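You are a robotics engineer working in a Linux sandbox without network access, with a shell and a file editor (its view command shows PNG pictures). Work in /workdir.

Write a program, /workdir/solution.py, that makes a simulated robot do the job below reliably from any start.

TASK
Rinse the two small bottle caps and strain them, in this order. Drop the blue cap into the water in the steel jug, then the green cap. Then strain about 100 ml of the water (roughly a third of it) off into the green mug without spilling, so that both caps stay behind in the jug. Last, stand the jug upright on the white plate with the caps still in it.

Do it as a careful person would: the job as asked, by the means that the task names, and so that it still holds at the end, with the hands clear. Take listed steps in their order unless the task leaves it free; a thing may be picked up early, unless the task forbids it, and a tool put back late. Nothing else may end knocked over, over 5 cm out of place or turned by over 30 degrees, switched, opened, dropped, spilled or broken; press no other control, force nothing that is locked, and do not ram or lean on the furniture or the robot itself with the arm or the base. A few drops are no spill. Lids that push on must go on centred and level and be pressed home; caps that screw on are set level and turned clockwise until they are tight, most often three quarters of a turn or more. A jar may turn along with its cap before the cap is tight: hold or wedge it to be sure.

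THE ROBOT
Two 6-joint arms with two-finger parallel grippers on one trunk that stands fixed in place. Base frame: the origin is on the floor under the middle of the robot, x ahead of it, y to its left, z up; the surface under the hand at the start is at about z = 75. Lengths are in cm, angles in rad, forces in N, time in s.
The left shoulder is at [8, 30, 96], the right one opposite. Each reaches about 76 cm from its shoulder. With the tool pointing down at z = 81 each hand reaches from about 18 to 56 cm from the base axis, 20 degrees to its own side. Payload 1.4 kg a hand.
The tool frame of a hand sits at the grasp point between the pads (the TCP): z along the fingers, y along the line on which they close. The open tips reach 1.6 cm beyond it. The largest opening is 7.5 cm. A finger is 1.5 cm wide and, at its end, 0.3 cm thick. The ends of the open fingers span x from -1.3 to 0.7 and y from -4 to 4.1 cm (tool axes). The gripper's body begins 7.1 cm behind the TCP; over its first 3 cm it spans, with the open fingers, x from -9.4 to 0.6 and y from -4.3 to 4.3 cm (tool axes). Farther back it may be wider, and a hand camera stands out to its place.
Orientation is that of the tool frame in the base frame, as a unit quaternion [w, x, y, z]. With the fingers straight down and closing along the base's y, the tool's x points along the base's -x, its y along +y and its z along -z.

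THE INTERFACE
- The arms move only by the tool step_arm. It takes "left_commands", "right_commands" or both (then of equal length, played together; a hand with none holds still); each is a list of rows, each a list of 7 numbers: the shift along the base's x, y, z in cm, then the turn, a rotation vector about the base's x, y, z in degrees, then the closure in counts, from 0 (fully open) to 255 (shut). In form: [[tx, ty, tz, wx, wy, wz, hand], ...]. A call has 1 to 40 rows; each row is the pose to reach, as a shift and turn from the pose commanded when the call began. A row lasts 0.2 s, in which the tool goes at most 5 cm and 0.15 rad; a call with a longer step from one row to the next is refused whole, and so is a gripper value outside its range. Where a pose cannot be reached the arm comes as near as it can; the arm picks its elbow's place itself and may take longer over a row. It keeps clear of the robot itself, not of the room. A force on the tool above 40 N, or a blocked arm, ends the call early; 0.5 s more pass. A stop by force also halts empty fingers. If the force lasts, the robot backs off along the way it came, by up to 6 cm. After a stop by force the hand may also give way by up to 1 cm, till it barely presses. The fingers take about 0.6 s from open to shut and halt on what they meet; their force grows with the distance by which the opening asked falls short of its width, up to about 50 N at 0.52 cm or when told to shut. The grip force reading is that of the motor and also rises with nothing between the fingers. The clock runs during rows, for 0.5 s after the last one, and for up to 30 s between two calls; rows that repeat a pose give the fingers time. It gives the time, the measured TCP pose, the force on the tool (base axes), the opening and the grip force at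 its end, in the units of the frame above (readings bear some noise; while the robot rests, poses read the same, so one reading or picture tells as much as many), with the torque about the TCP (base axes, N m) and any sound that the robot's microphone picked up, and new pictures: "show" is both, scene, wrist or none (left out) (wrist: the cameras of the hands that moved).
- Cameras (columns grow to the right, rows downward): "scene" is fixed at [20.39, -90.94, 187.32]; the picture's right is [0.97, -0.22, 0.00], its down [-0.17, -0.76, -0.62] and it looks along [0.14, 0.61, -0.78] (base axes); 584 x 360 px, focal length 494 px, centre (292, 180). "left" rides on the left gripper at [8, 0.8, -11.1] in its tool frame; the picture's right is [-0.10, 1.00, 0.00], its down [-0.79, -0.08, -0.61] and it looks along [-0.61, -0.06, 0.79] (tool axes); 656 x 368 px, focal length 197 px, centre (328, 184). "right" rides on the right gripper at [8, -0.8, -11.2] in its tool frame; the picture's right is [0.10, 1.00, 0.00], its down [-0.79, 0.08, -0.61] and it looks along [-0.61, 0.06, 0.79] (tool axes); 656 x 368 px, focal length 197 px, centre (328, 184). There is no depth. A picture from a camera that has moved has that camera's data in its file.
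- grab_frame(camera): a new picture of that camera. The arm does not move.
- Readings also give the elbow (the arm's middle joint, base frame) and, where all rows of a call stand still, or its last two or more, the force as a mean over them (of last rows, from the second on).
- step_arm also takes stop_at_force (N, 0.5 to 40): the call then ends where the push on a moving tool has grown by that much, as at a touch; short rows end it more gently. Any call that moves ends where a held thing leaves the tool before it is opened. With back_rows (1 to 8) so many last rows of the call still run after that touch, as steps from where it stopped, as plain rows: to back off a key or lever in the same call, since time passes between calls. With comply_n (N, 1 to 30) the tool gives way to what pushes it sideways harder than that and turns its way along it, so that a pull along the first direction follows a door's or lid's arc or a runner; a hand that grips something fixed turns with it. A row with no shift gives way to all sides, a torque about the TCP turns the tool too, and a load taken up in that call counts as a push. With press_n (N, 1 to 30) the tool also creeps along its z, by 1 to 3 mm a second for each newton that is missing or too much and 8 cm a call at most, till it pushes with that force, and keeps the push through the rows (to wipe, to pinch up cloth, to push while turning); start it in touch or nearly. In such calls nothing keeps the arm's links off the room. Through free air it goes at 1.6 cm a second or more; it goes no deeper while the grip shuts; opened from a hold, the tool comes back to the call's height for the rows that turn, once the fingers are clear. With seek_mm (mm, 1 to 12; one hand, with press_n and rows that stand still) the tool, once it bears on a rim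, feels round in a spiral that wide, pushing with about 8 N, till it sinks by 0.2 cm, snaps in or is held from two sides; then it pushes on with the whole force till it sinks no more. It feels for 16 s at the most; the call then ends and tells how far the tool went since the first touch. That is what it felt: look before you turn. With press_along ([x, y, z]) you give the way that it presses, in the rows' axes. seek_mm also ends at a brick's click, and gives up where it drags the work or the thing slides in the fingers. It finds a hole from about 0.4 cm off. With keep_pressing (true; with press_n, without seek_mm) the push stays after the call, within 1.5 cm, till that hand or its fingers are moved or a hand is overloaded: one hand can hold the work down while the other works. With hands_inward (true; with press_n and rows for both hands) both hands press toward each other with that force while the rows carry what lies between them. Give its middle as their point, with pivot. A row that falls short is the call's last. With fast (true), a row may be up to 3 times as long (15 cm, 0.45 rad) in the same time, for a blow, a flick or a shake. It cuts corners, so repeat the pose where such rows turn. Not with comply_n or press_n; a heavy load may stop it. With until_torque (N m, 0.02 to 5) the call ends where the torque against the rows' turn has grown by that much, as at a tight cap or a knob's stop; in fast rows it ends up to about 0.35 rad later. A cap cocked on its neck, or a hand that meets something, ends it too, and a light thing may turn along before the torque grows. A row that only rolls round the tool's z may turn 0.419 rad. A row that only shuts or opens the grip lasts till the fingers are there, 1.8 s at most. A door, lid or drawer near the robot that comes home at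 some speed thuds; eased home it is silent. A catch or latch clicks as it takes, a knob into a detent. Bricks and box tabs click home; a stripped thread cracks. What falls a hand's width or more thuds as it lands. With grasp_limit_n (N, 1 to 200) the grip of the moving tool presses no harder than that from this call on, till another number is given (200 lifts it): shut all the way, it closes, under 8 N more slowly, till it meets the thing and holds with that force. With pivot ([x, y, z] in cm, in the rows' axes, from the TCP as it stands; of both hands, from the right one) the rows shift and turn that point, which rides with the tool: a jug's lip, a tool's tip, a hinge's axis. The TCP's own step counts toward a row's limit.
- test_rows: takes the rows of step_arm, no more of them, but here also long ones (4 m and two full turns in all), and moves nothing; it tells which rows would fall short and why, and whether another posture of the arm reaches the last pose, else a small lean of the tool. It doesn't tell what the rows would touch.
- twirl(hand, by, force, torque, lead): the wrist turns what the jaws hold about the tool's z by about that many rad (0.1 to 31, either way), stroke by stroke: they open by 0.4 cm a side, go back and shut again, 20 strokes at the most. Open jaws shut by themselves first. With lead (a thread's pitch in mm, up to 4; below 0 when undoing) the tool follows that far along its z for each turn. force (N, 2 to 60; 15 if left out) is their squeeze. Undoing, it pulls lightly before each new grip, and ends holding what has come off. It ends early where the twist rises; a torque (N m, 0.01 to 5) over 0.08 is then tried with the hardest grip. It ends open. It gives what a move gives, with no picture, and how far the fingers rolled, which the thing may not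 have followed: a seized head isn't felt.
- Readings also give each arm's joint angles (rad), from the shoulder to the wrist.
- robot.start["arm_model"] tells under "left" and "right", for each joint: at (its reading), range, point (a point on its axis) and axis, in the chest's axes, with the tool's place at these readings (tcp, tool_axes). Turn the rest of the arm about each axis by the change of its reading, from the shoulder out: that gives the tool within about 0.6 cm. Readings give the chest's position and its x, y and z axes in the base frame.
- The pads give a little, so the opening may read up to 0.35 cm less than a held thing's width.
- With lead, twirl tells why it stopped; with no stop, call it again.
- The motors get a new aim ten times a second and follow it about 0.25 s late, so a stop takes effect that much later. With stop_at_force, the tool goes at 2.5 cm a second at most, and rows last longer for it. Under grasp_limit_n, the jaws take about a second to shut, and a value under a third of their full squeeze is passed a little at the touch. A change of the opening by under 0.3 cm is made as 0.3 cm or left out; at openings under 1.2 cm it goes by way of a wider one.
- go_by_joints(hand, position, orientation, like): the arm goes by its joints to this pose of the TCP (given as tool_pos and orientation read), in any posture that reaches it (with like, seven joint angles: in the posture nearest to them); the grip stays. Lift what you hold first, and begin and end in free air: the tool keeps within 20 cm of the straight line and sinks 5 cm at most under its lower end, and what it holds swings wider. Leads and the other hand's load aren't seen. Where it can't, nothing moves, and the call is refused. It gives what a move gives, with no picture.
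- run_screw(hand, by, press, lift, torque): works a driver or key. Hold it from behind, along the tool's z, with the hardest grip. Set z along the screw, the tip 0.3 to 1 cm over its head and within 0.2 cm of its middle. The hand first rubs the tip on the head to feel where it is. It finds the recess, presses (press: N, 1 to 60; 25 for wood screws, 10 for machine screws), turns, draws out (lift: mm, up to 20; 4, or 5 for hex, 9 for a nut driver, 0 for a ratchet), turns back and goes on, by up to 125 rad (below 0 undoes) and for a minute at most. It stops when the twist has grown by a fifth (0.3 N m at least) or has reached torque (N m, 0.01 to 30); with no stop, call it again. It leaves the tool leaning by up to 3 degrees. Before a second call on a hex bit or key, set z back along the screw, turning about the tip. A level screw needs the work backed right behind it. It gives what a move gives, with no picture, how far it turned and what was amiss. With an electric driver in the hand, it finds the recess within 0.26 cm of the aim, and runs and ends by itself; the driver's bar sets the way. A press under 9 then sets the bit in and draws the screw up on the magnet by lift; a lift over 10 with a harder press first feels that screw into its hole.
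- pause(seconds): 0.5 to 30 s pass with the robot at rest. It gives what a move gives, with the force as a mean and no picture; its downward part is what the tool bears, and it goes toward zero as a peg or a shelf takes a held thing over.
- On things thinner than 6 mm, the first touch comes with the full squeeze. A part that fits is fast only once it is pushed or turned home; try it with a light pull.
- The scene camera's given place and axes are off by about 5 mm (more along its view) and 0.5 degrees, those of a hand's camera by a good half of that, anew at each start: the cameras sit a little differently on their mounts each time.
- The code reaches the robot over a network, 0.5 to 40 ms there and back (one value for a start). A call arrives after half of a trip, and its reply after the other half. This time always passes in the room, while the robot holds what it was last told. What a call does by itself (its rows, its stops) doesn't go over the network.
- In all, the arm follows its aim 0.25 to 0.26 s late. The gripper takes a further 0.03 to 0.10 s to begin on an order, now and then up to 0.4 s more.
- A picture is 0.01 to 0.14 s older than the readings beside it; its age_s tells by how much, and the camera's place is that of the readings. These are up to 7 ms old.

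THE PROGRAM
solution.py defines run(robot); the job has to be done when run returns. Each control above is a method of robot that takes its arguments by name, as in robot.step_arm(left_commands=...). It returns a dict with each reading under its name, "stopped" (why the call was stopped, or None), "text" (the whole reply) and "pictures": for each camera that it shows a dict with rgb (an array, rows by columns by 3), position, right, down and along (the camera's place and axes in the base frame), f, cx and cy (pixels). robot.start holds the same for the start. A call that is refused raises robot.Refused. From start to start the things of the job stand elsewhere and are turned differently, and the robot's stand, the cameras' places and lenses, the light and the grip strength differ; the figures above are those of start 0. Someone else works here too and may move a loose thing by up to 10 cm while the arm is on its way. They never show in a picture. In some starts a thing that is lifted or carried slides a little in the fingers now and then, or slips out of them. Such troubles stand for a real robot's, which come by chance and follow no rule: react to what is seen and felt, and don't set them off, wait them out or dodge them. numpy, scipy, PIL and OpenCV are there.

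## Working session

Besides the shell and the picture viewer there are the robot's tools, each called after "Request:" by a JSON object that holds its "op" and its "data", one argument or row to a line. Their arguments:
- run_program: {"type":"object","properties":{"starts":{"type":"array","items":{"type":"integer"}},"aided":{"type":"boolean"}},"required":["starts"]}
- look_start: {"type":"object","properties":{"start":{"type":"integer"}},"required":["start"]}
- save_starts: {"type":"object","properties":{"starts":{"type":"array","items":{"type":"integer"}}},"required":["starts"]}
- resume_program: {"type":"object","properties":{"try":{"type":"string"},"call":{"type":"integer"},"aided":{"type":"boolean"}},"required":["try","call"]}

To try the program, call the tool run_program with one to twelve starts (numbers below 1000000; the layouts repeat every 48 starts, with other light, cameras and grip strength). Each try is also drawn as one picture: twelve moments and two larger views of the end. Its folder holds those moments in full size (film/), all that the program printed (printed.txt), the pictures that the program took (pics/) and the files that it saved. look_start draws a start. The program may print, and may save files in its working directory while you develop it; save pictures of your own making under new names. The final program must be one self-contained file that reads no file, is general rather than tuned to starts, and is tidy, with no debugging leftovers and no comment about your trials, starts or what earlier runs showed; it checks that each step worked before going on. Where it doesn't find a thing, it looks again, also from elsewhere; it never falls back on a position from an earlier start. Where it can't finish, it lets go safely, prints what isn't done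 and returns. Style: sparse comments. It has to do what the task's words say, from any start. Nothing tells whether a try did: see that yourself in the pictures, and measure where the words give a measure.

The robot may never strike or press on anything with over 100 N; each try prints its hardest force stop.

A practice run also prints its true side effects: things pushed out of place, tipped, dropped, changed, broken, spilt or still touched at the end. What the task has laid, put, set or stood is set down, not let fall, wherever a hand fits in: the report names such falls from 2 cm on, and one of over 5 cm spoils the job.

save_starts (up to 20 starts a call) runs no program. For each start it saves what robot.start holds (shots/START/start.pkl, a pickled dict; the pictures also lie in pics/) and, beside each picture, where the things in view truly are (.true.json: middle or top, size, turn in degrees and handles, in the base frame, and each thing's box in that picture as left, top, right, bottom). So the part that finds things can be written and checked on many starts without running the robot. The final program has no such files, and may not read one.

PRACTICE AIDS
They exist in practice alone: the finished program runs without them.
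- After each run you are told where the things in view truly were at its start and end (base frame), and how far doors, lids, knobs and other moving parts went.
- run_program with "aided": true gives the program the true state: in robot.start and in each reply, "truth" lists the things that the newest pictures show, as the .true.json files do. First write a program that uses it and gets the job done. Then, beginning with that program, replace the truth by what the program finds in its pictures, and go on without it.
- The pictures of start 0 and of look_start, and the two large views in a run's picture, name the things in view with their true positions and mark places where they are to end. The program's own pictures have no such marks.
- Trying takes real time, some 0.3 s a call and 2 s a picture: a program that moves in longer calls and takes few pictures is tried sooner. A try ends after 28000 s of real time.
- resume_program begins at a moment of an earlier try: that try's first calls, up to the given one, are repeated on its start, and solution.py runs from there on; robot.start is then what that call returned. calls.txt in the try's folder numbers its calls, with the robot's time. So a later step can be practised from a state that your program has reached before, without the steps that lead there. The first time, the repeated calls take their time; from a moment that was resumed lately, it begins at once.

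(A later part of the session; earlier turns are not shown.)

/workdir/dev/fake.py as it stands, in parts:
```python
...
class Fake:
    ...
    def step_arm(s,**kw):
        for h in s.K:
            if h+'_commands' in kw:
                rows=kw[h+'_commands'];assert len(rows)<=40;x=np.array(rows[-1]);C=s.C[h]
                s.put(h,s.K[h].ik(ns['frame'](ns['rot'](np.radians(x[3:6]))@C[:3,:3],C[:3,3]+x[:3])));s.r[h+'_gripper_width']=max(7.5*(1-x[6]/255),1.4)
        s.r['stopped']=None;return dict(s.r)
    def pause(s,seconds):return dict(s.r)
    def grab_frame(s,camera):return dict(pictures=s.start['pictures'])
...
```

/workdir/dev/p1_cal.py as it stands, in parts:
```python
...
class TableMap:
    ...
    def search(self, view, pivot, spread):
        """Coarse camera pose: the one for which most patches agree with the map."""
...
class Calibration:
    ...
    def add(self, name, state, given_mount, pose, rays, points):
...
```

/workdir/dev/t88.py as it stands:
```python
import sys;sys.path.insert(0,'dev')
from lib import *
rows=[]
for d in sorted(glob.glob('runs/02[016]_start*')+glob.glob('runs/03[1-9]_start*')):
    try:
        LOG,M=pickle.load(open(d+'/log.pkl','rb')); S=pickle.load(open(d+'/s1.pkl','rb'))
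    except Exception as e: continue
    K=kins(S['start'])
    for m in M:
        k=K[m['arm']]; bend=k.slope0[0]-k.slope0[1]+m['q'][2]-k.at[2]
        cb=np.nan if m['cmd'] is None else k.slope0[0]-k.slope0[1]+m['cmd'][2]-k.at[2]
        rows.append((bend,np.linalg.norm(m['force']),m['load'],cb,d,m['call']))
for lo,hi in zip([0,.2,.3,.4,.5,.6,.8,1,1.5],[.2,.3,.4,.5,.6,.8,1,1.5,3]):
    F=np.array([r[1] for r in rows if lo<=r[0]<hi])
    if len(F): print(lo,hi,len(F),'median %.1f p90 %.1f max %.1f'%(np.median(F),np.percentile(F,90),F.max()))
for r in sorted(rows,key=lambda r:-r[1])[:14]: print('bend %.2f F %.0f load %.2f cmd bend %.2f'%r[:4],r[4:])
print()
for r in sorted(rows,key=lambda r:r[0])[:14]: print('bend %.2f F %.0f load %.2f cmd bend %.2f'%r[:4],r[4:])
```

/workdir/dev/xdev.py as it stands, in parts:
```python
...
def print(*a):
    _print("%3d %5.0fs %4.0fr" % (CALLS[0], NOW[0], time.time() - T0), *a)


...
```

```bash
cd /workdir && cat > solution.py <<'E'
import numpy as np
def show(tag, r):
    print(tag, r["time"], r["right_tool_pos"], r["right_joint angles"], r["right_force"], r["right_moment"], r.get("stopped"))
def run(robot):
    show("start", robot.start)
    print(robot.start["text"][:900])
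    for i in range(5):
        show("pause", robot.pause(seconds=0.5))
    robot.grab_frame(camera="scene")
    for d in (0, -0.3, -0.3, -0.5):
        show("back %.1f" % d, robot.step_arm(right_commands=[[0.8*d, 0.6*d, 0, 0, 0, 0, 0]] * 3))
E
```

```text
(no output)
```

Request:
{"op": "resume_program", "data": {
  "try": "031_start20",
  "call": 97
}}

```text
start 20: the program ran to its end; ended at 239 s after 10 calls; force stops 0; side effects: none; picture: runs/032_start20/film.png
truly, at the start (base frame, cm): lid middle [51.9, 10.0, 75.6], turned -90.0 degrees; steel milk jug middle [62.2, -5.7, 80.5], turned -107.0 degrees; lid middle [45.9, -11.0, 75.5], turned -90.0 degrees; mug middle [69.5, -23.4, 79.7], turned 32.0 degrees; side plate middle [82.8, 26.0, 76.0], turned 156.0 degrees
truly, at the end (base frame, cm): lid middle [62.1, -4.3, 76.0], turned -107.0 degrees; steel milk jug middle [62.2, -5.7, 80.5], turned -107.0 degrees; lid middle [65.2, -3.3, 76.8], turned -62.0 degrees; mug middle [69.5, -23.4, 79.7], turned 32.0 degrees; side plate middle [82.8, 26.0, 76.0], turned 156.0 degrees
start 229.8 [57.26, -0.83, 92.87] [0.627, 1.094, 0.0, 0.461, 1.276, 1.714, -1.97] [-24.0, -18.6, -9.4] [0.28, -0.28, -0.05] None
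time: 229.8
left_tool_pos: [24.22, 51.39, 100.23]
left_orientation: [-0.016, -0.432, 0.902, 0.009]
left_force: [0.0, -0.1, 0.6]
left_moment: [-0.02, -0.04, -0.03]
left_gripper_width: 7.51
left_grip_force: 0.0
left_joint angles: [-0.853, 0.225, 0.0, 1.489, 1.449, 1.599, 0.038]
left_elbow: [11.2, 36.0, 121.69]
right_tool_pos: [57.26, -0.83, 92.87]
right_orientation: [-0.077, 0.946, -0.276, 0.152]
right_force: [-24.0, -18.6, -9.4]
right_moment: [0.28, -0.28, -0.05]
right_gripper_width: 7.48
right_grip_force: 0.1
right_joint angles: [0.627, 1.094, 0.0, 0.461, 1.276, 1.714, -1.97]
right_elbow: [26.6, -15.09, 108.1]
right joints allow a turn about the tool's z of: [0.0, 0.0]
chest position: [0.0, 0.02, 95.99]
chest axes: [[1.0, 0.0, 0.0], [0.0, 1.0, 0.0], [0.0, 0.0, 1.0]]
pause 230.8 [57.01, -1.02, 91.94] [0.625, 1.098, 0.0, 0.482, 1.272, 1.714, -1.969] [-28.6, -22.1, -12.5] [0.2, -0.31, -0.05] None
pause 231.8 [57.01, -1.01, 91.94] [0.627, 1.098, 0.0, 0.482, 1.272, 1.714, -1.97] [-28.7, -22.1, -12.5] [0.24, -0.27, -0.05] None
pause 232.8 [57.01, -1.01, 91.94] [0.627, 1.1, 0.0, 0.482, 1.272, 1.714, -1.97] [-29.0, -22.0, -12.3] [0.23, -0.29, -0.04] None
pause 233.8 [57.01, -1.01, 91.93] [0.627, 1.1, 0.0, 0.482, 1.272, 1.714, -1.97] [-29.0, -22.0, -12.4] [0.22, -0.3, -0.04] None
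pause 234.8 [57.0, -1.0, 91.92] [0.627, 1.1, 0.0, 0.482, 1.272, 1.714, -1.97] [-28.8, -21.8, -12.4] [0.23, -0.28, -0.05] None
back 0.0 236.0 [57.0, -1.0, 91.91] [0.627, 1.1, 0.0, 0.482, 1.272, 1.714, -1.97] [-28.9, -21.1, -11.8] [0.25, -0.34, -0.03] None
back -0.3 237.1 [56.7, -1.22, 92.39] [0.627, 1.08, 0.0, 0.497, 1.281, 1.714, -1.97] [9.9, 7.0, 1.6] [-0.04, 0.09, -0.03] None
back -0.3 238.2 [56.51, -1.32, 92.93] [0.627, 1.031, 0.0, 0.572, 1.244, 1.714, -1.97] [7.3, 5.4, 1.9] [-0.01, 0.05, -0.02] None
back -0.5 239.3 [56.07, -1.67, 92.64] [0.627, 0.993, 0.0, 0.656, 1.208, 1.714, -1.97] [8.0, 5.4, 1.9] [-0.03, 0.06, -0.03] None
```

```bash
cd /workdir && cat >> dev/t88.py <<'E'
print()
seen=set()
for r in sorted((r for r in rows if r[2]>0),key=lambda r:r[0]):
    if r[4] not in seen and r[0]<0.6:
        seen.add(r[4]); print('loaded: bend %.2f F %.0f load %.2f cmd bend %.2f'%r[:4],r[4:])
print()
for r in sorted((r for r in rows if r[2]==0 and r[0]<0.3),key=lambda r:r[4:]): print('%s:%d %.2f'%(r[4][5:],r[5],r[0]),end='; ')
E
python dev/t88.py | tail -n +39
```

```text
loaded: bend 0.31 F 14 load 0.39 cmd bend 0.33 ('runs/020_start20', 323)
loaded: bend 0.43 F 12 load 0.48 cmd bend 0.41 ('runs/020_start11', 190)
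loaded: bend 0.44 F 11 load 0.46 cmd bend 0.37 ('runs/031_start30', 234)
loaded: bend 0.45 F 6 load 0.48 cmd bend 0.42 ('runs/026_start33', 211)
loaded: bend 0.45 F 15 load 0.46 cmd bend 0.45 ('runs/021_start30', 241)
loaded: bend 0.49 F 11 load 0.37 cmd bend 0.44 ('runs/021_start20', 274)
loaded: bend 0.50 F 10 load 0.44 cmd bend 0.50 ('runs/021_start3', 236)
loaded: bend 0.55 F 11 load 0.48 cmd bend 0.54 ('runs/026_start17', 172)
loaded: bend 0.57 F 8 load 0.48 cmd bend 0.56 ('runs/026_start26', 209)

020_start2:11 0.22; 020_start2:28 0.24; 020_start20:72 0.29; 020_start20:75 0.29; 021_start0:28 0.22; 021_start13:28 0.23; 021_start13:252 0.08; 021_start20:72 0.30; 021_start20:75 0.28; 021_start3:11 0.29; 021_start3:28 0.28; 021_start30:11 0.25; 021_start30:71 0.30; 021_start30:95 0.16; 021_start7:11 0.30; 021_start7:28 0.29; 021_start8:28 0.26; 026_start0:11 0.28; 026_start0:28 0.29; 026_start0:275 0.18; 026_start12:11 0.30; 026_start12:28 0.20; 026_start17:28 0.15; 026_start26:28 0.17; 026_start33:28 0.23; 026_start7:11 0.29; 026_start7:28 0.29; 031_start0:28 0.27; 031_start2:11 0.24; 031_start2:28 0.28; 031_start20:97 0.22; 031_start20:99 0.23; 031_start20:139 0.28; 031_start20:213 0.28; 031_start20:250 0.27; 031_start20:363 0.21; 031_start30:75 0.23; 031_start30:76 0.26; 031_start30:105 0.23; 031_start31:235 0.17; 031_start31:268 0.28; 031_start7:11 0.27; 
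```

```bash
cd /workdir && for s in 23 31 2 0 1 30 7; do echo == $s; grep -h "trouble\|foot\|shut\|^.\{18\}plan\|MUG" runs/031_start$s/printed.txt | cut -c1-110 | grep -v "hang" | awk '{ $2=""; $3=""; print }' | grep -v "foot [0-9]* -\?[0-9]*\.[0-9]$" | tr '\n' ';' | cut -c1-1300; echo; done; sed -n '/dumped s2/,/>> Jug  tip/p' runs/031_start2/printed.txt | cut -c1-170 | grep -v "study\|find\|ear" | head -50
```

```text
== 23
62   shut left 3.07 16.4;82   shut left 2.65 16.1;114   shut left 0.57 55.0;138   shut right 1.22 55.2;147   trouble: the jug slid as it was lifted;168   shut right 1.22 54.7;205   MUG 43 kept 242 sum 285;238   MUG 106 kept 193 sum 299;266   shut left 1.2 54.5;

== 31
59   shut right 3.08 12.8;81   shut right 2.65 14.0;105   shut left 1.25 49.4;113   trouble: the jug slid as it was lifted;128   shut left 1.25 49.4;136   trouble: the jug slid as it was lifted;150   shut left 1.25 50.4;158   trouble: the jug slid as it was lifted;173   shut left 1.25 49.8;202   shut right 1.21 50.1;238   MUG 46 kept 246 sum 291;271   MUG 101 kept 202 sum 302;

== 2
61   shut left 3.1 13.8;82   shut left 2.66 14.0;112   shut left 0.58 53.1;135   shut right 1.25 53.1;143   trouble: the jug slid as it was lifted;160   shut right 1.28 52.8;168   trouble: the jug slid as it was lifted;184   shut right 1.28 53.0;192   trouble: the jug slid as it was lifted;208   shut right 1.25 53.1;247   MUG 44 kept 247 sum 291;277   MUG 98 kept 199 sum 297;282   trouble: the jug has slid in the fingers;310   shut right 0.61 53.1;333   shut left 1.22 53.6;

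== 0
58   shut right 3.07 11.4;84   shut right 2.66 9.3;111   shut right 0.55 50.1;134   shut right 1.22 50.5;181   MUG 48 kept 245 sum 293;193   shut right 1.2 50.4;237   MUG 99 kept 201 sum 300;249   shut left 1.25 50.3;

== 1
62   shut right 3.09 14.1;82   shut right 2.67 10.1;106   shut right 1.2 56.2;142   MUG 42 kept 241 sum 283;172   MUG 105 kept 193 sum 298;

== 30
62   shut left 3.1 13.6;91   shut right 2.68 8.8;121   shut left 1.21 52.7;149   shut right 1.24 52.9;203   MUG 23 kept 243 sum 266;216   shut right 1.21 53.0;261   MUG 103 kept 177 sum 280;275   shut left 1.25 52.6;

== 7
59   shut left 3.07 14.2;82   shut right 2.67 10.1;108   shut right 0.55 60.2;136   shut right 1.23 60.0;171   MUG 49 kept 243 sum 291;199   MUG 101 kept 199 sum 299;

 97   227s  409r == dumped s2 at call 97
 97   227s  409r >> Jug  strain
104   256s  452r plan pour_options left rim lean 20 at -69 (array([52., 16.]), -100) 1.7s
104   256s  452r >> Jug  take left
107   268s  471r    off left [ 0.1  -0.18  0.7 ] 1.0 deg load 0.00
112   272s  485r    shut left 0.58 53.1
113   276s  500r    off left [ 0.02  0.5  -0.65] 1.2 deg load 0.48
114   277s  506r >> Jug  carry
115   277s  508r    hang 41 seen None droop 0.0 tilt 0.3 true 8 [ 1.39 -0.01 -0.56]
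118   279s  520r    hang 42 seen None droop 0.0 tilt 0.5 true 8 [ 1.41  0.05 -0.55]
119   279s  522r >> Jug  set_down
121   286s  559r    relax left lead [ 0.48 -0.2  -0.1 ] went [-0.01  0.1   0.04] [1.0, -0.7, 1.9] true [50.1, 14.4, 80.8] yaw -98.0 tilt 7 (call 121)
124   291s  577r    after set_down true [50.4, 14.4, 80.5] yaw -98.0 tilt 0 (call 124) | believed [51.68 14.18 80.5 ] yaw -100 tilt 0.0 None
127   294s  591r plan pour_options right handle lean 65 at 0 None 1.9s
128   304s  609r >> Jug  take right
135   319s  647r    shut right 1.25 53.1
136   322s  661r    off right [-0.29 -0.13 -1.35] 1.3 deg load 0.48
138   324s  669r    foot 48 5.1
140   330s  692r    relax right lead [0.39 0.18 0.49] went [-0.01  0.   -0.01] [-2.0, -1.8, 1.7] true [50.0, 14.1, 80.9] yaw -98.0 tilt 5 (call 140)
143   335s  707r trouble: the jug slid as it was lifted
145   344s  724r >> Jug  strain
151   365s  768r plan pour_options right handle lean 65 at 0 None 1.5s
152   373s  782r >> Jug  take right
160   388s  821r    shut right 1.28 52.8
161   392s  841r    off right [-0.3  -0.01 -1.07] 1.2 deg load 0.48
163   393s  853r    foot 54 5.3
164   398s  877r    off right [-0.13  0.09  0.62] 0.4 deg load 0.00
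165   399s  881r    relax right lead [-0.08  0.37  0.1 ] went [ 0.04 -0.39 -0.26] [1.0, 0.2, 0.8] true [49.5, 13.4, 80.9] yaw -100.0 tilt 4 (call 165)
168   404s  894r trouble: the jug slid as it was lifted
170   413s  911r >> Jug  strain
176   434s  958r plan pour_options right handle lean 65 at 0 None 1.7s
177   442s  975r >> Jug  take right
184   457s 1016r    shut right 1.28 53.0
185   460s 1034r    off right [-0.61 -0.22 -0.88] 1.6 deg load 0.48
187   461s 1044r    foot 60 5.9
188   466s 1071r    off right [-0.14  0.06  0.59] 0.9 deg load 0.00
189   467s 1076r    relax right lead [0.09 0.05 0.08] went [-0.05 -0.02 -0.06] [0.5, -0.7, 2.8] true [48.7, 13.0, 80.9] yaw -103.0 tilt 4 (call 189)
192   472s 1092r trouble: the jug slid as it was lifted
193   480s 1106r >> Jug  strain
199   501s 1152r plan pour_options right handle lean 65 at 0 None 1.5s
200   510s 1166r >> Jug  take right
208   525s 1202r    shut right 1.25 53.1
209   529s 1218r    off right [-0.38 -0.22 -0.92] 1.0 deg load 0.48
211   530s 1224r    foot 66 -0.3
211   530s 1224r >> Jug  carry
212   530s 1226r    hang 67 seen -0.0 droop 0.0 tilt 0.5 true 0 [ 1.82  0.2  -0.18]
214   535s 1249r    hang 68 seen -0.0 droop 0.0 tilt 0.7 true 1 [ 1.86  0.14 -0.03]
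215   538s 1262r    off right [-0.19 -0.05 -0.61] 0.8 deg load 0.48
216   538s 1264r    hang 69 seen -0.6 droop 0.0 tilt 0.8 true 1 [ 1.8  -0.08 -0.14]
217   541s 1278r    off right [0.16 0.   1.17] 1.6 deg load 0.48
```

```bash
cd /workdir && sed -n '/dumped s2/,/>> Jug  tip/p' runs/031_start31/printed.txt | cut -c1-170 | grep  "plan\|foot\|relax\|shut\|off\|hang" | head -34; sed -n '/^138/,/^172/p' runs/031_start23/printed.txt | cut -c1-170 | grep  "plan\|foot\|relax\|shut\|off\|hang" | head; sed -n '/MUG 98/,/^296/p' runs/031_start2/printed.txt | cut -c1-170
```

```text
 97   222s  425r plan pour_options left handle lean 45 at 0 (array([ 48., -12.]), 140) 1.5s
105   245s  463r    shut left 1.25 49.4
106   248s  476r    off left [-0.18  0.25 -0.93] 1.0 deg load 0.48
108   250s  482r    foot 41 2.6
110   256s  507r    relax left lead [ 0.09 -0.29  0.7 ] went [-0.1   0.13 -0.16] [-4.0, 2.9, 2.2] true [46.3, -11.7, 80.6] yaw 116.0 tilt 1 (call 110)
120   280s  568r plan pour_options left handle lean 45 at 0 (array([ 44., -12.]), 140) 1.9s
128   302s  616r    shut left 1.25 49.4
129   306s  635r    off left [-0.2   0.36 -1.04] 1.2 deg load 0.48
131   308s  643r    foot 47 3.4
133   314s  672r    relax left lead [ 0.2  -0.38  0.53] went [-0.04  0.16 -0.08] [-1.1, 2.5, 1.7] true [45.7, -11.2, 80.9] yaw 115.0 tilt 4 (call 133)
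142   337s  725r plan pour_options left handle lean 45 at 0 (array([ 44., -12.]), 140) 1.8s
150   360s  767r    shut left 1.25 50.4
151   363s  790r    off left [-0.28  0.25 -0.76] 1.0 deg load 0.48
153   365s  803r    foot 53 5.1
154   370s  836r    off left [-0.26 -0.17  0.57] 1.0 deg load 0.00
155   371s  840r    relax left lead [0.02 0.06 0.11] went [0. 0. 0.] [-3.0, 1.7, 0.9] true [45.1, -10.7, 81.1] yaw 113.0 tilt 6 (call 155)
165   395s  901r plan pour_options left handle lean 55 at 0 (array([ 44., -12.]), 160) 1.6s
173   417s  949r    shut left 1.25 49.8
174   421s  967r    off left [-0.01  0.13 -0.84] 0.8 deg load 0.48
176   423s  976r    foot 59 -1.8
177   423s  978r    hang 60 seen -0.0 droop 0.0 tilt 0.3 true 1 [-0.72  0.06 -0.22]
180   427s 1003r    hang 61 seen 0.1 droop 0.0 tilt 0.2 true 1 [-1.04  0.06 -0.26]
183   433s 1039r    relax left lead [0.14 0.11 0.34] went [ 0.03 -0.04  0.04] [-3.5, 3.1, 3.2] true [43.3, -11.3, 80.5] yaw 160.0 tilt 0 (call 183)
191   455s 1109r plan pour_options right handle lean 55 at 0 None 1.2s
202   474s 1167r    shut right 1.21 50.1
204   477s 1182r    foot 67 -0.8
205   477s 1184r    hang 68 seen -0.0 droop 0.0 tilt 0.3 true 1 [-1.2  -0.45  0.01]
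207   480s 1199r    hang 69 seen 0.0 droop 0.0 tilt 0.5 true 0 [-1.27 -0.52 -0.09]
209   482s 1213r    hang 70 seen 0.5 droop 0.0 tilt 0.9 true 1 [-1.24 -0.47 -0.11]
211   485s 1226r    hang 71 seen 0.4 droop 0.0 tilt 0.5 true 1 [-1.33 -0.58 -0.03]
213   487s 1238r    hang 72 seen -0.0 droop 0.0 tilt 0.3 true 1 [-1.29 -0.66  0.04]
214   487s 1239r    hang 73 seen -0.0 droop 0.0 tilt 0.3 true 1 [-1.29 -0.66  0.04]
138   317s  620r    shut right 1.22 55.2
139   320s  636r    off right [-0.26 -0.08 -0.86] 1.2 deg load 0.48
142   323s  649r    foot 50 2.6
144   330s  674r    relax right lead [0.41 0.22 1.43] went [ 0.02  0.03 -0.08] [-0.6, -2.3, 1.8] true [47.7, 11.5, 80.6] yaw 178.0 tilt 1 (call 144)
156   365s  745r plan pour_options right handle lean 65 at 0 None 1.2s
164   388s  793r    off right [-0.45  0.66  0.  ] 1.0 deg load 0.00
168   393s  808r    shut right 1.22 54.7
169   397s  822r    off right [-0.08 -0.18 -0.7 ] 1.0 deg load 0.48
171   398s  829r    foot 56 1.1
172   398s  830r    hang 57 seen -0.0 droop 0.0 tilt 0.4 true 0 [-1.77 -0.09  0.14]
277   642s 2216r MUG 98 kept 199 sum 297
277   642s 2216r about 98 ml are in the mug
277   642s 2216r >> Jug  serve
278   642s 2224r plan plate_options right handle lean 65 at 0 (array([52.,  0.]), -160) 0.4s
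279   653s 2267r >> Jug  carry
280   653s 2268r    hang 98 seen 8.2 droop 8.2 tilt 1.4 true 1 [ 1.93 -0.12 -0.23]
282   658s 2293r    hang 99 seen 12.3 droop 12.3 tilt 3.9 true 4 [ 1.77 -0.24 -0.16]
282   658s 2293r trouble: the jug has slid in the fingers
282   658s 2293r >> Jug  put_down
283   658s 2295r    hang 100 seen 12.3 droop 12.3 tilt 3.9 true 4 [ 1.77 -0.24 -0.16]
284   660s 2304r >> Jug  carry
285   660s 2306r    hang 101 seen 11.8 droop 12.3 tilt 4.1 true 4 [ 1.73 -0.18 -0.09]
287   663s 2320r    hang 102 seen 12.4 droop 12.3 tilt 0.6 true 1 [ 1.91 -0.15 -0.12]
290   666s 2341r    hang 103 seen 13.1 droop 12.3 tilt 0.4 true 1 [ 1.98 -0.03 -0.3 ]
290   666s 2341r >> Jug  set_down
292   674s 2370r    relax right lead [-0.44 -0.03 -0.72] went [ 0.06 -0.06 -0.04] [-3.9, -1.1, 1.3] true [49.5, -0.9, 81.1] yaw -120.0 tilt 6 (call 292)
295   679s 2387r    after set_down true [49.5, -0.9, 80.5] yaw -119.0 tilt 0 (call 295) | believed [51.07 -1.6  80.5 ] yaw -120 tilt 0.0 None
296   686s 2403r >> Jug  serve
```

```bash
cd /workdir && python - <<'E'
import glob,re
res={}
for d in sorted(glob.glob('runs/02[016]_start*')+glob.glob('runs/031_start*')):
    lean=None;w=None;want=False
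    for l in open(d+'/printed.txt'):
        m=re.search(r'plan \w+ (\w+) (\w+) lean (\d+)',l)
        if m: lean=(m[2],m[3]);arm=m[1]
        m=re.search(r'shut \w+ ([\d.]+) ([\d.]+)',l)
        if m and lean and lean[0]=='handle': w=m.groups();want=True
        m=re.search(r'foot \d+ (\S+)',l)
        if m and want: want=False;res.setdefault(lean[1],[]).append('%s:%s %s/%s'%(d[5:8],d[14:],w[0],m[1]))
for k,v in res.items(): print(k,len(v),'; '.join(v))
E
```

```text
55 19 026:0 1.22/0.3; 026:0 1.22/3.9; 026:1 1.2/nan; 026:1 1.22/nan; 026:1 1.21/-0.8; 026:1 1.2/-0.6; 026:12 1.2/-1.4; 026:17 1.22/-0.7; 026:33 1.21/0.8; 031:0 1.22/-0.6; 031:0 1.2/1.9; 031:0 1.25/-0.6; 031:1 1.2/-1.2; 031:2 1.22/0.3; 031:23 1.2/-0.9; 031:30 1.21/-0.5; 031:30 1.21/-0.7; 031:31 1.25/-1.8; 031:31 1.21/-0.8
45 4 026:0 1.22/-0.0; 031:31 1.25/2.6; 031:31 1.25/3.4; 031:31 1.25/5.1
65 12 026:12 1.24/-1.5; 026:26 1.22/-2.1; 026:7 1.23/-1.3; 031:2 1.25/5.1; 031:2 1.28/5.3; 031:2 1.28/5.9; 031:2 1.25/-0.3; 031:23 1.22/2.6; 031:23 1.22/1.1; 031:30 1.24/-0.7; 031:30 1.25/-0.4; 031:7 1.23/-1.2
```

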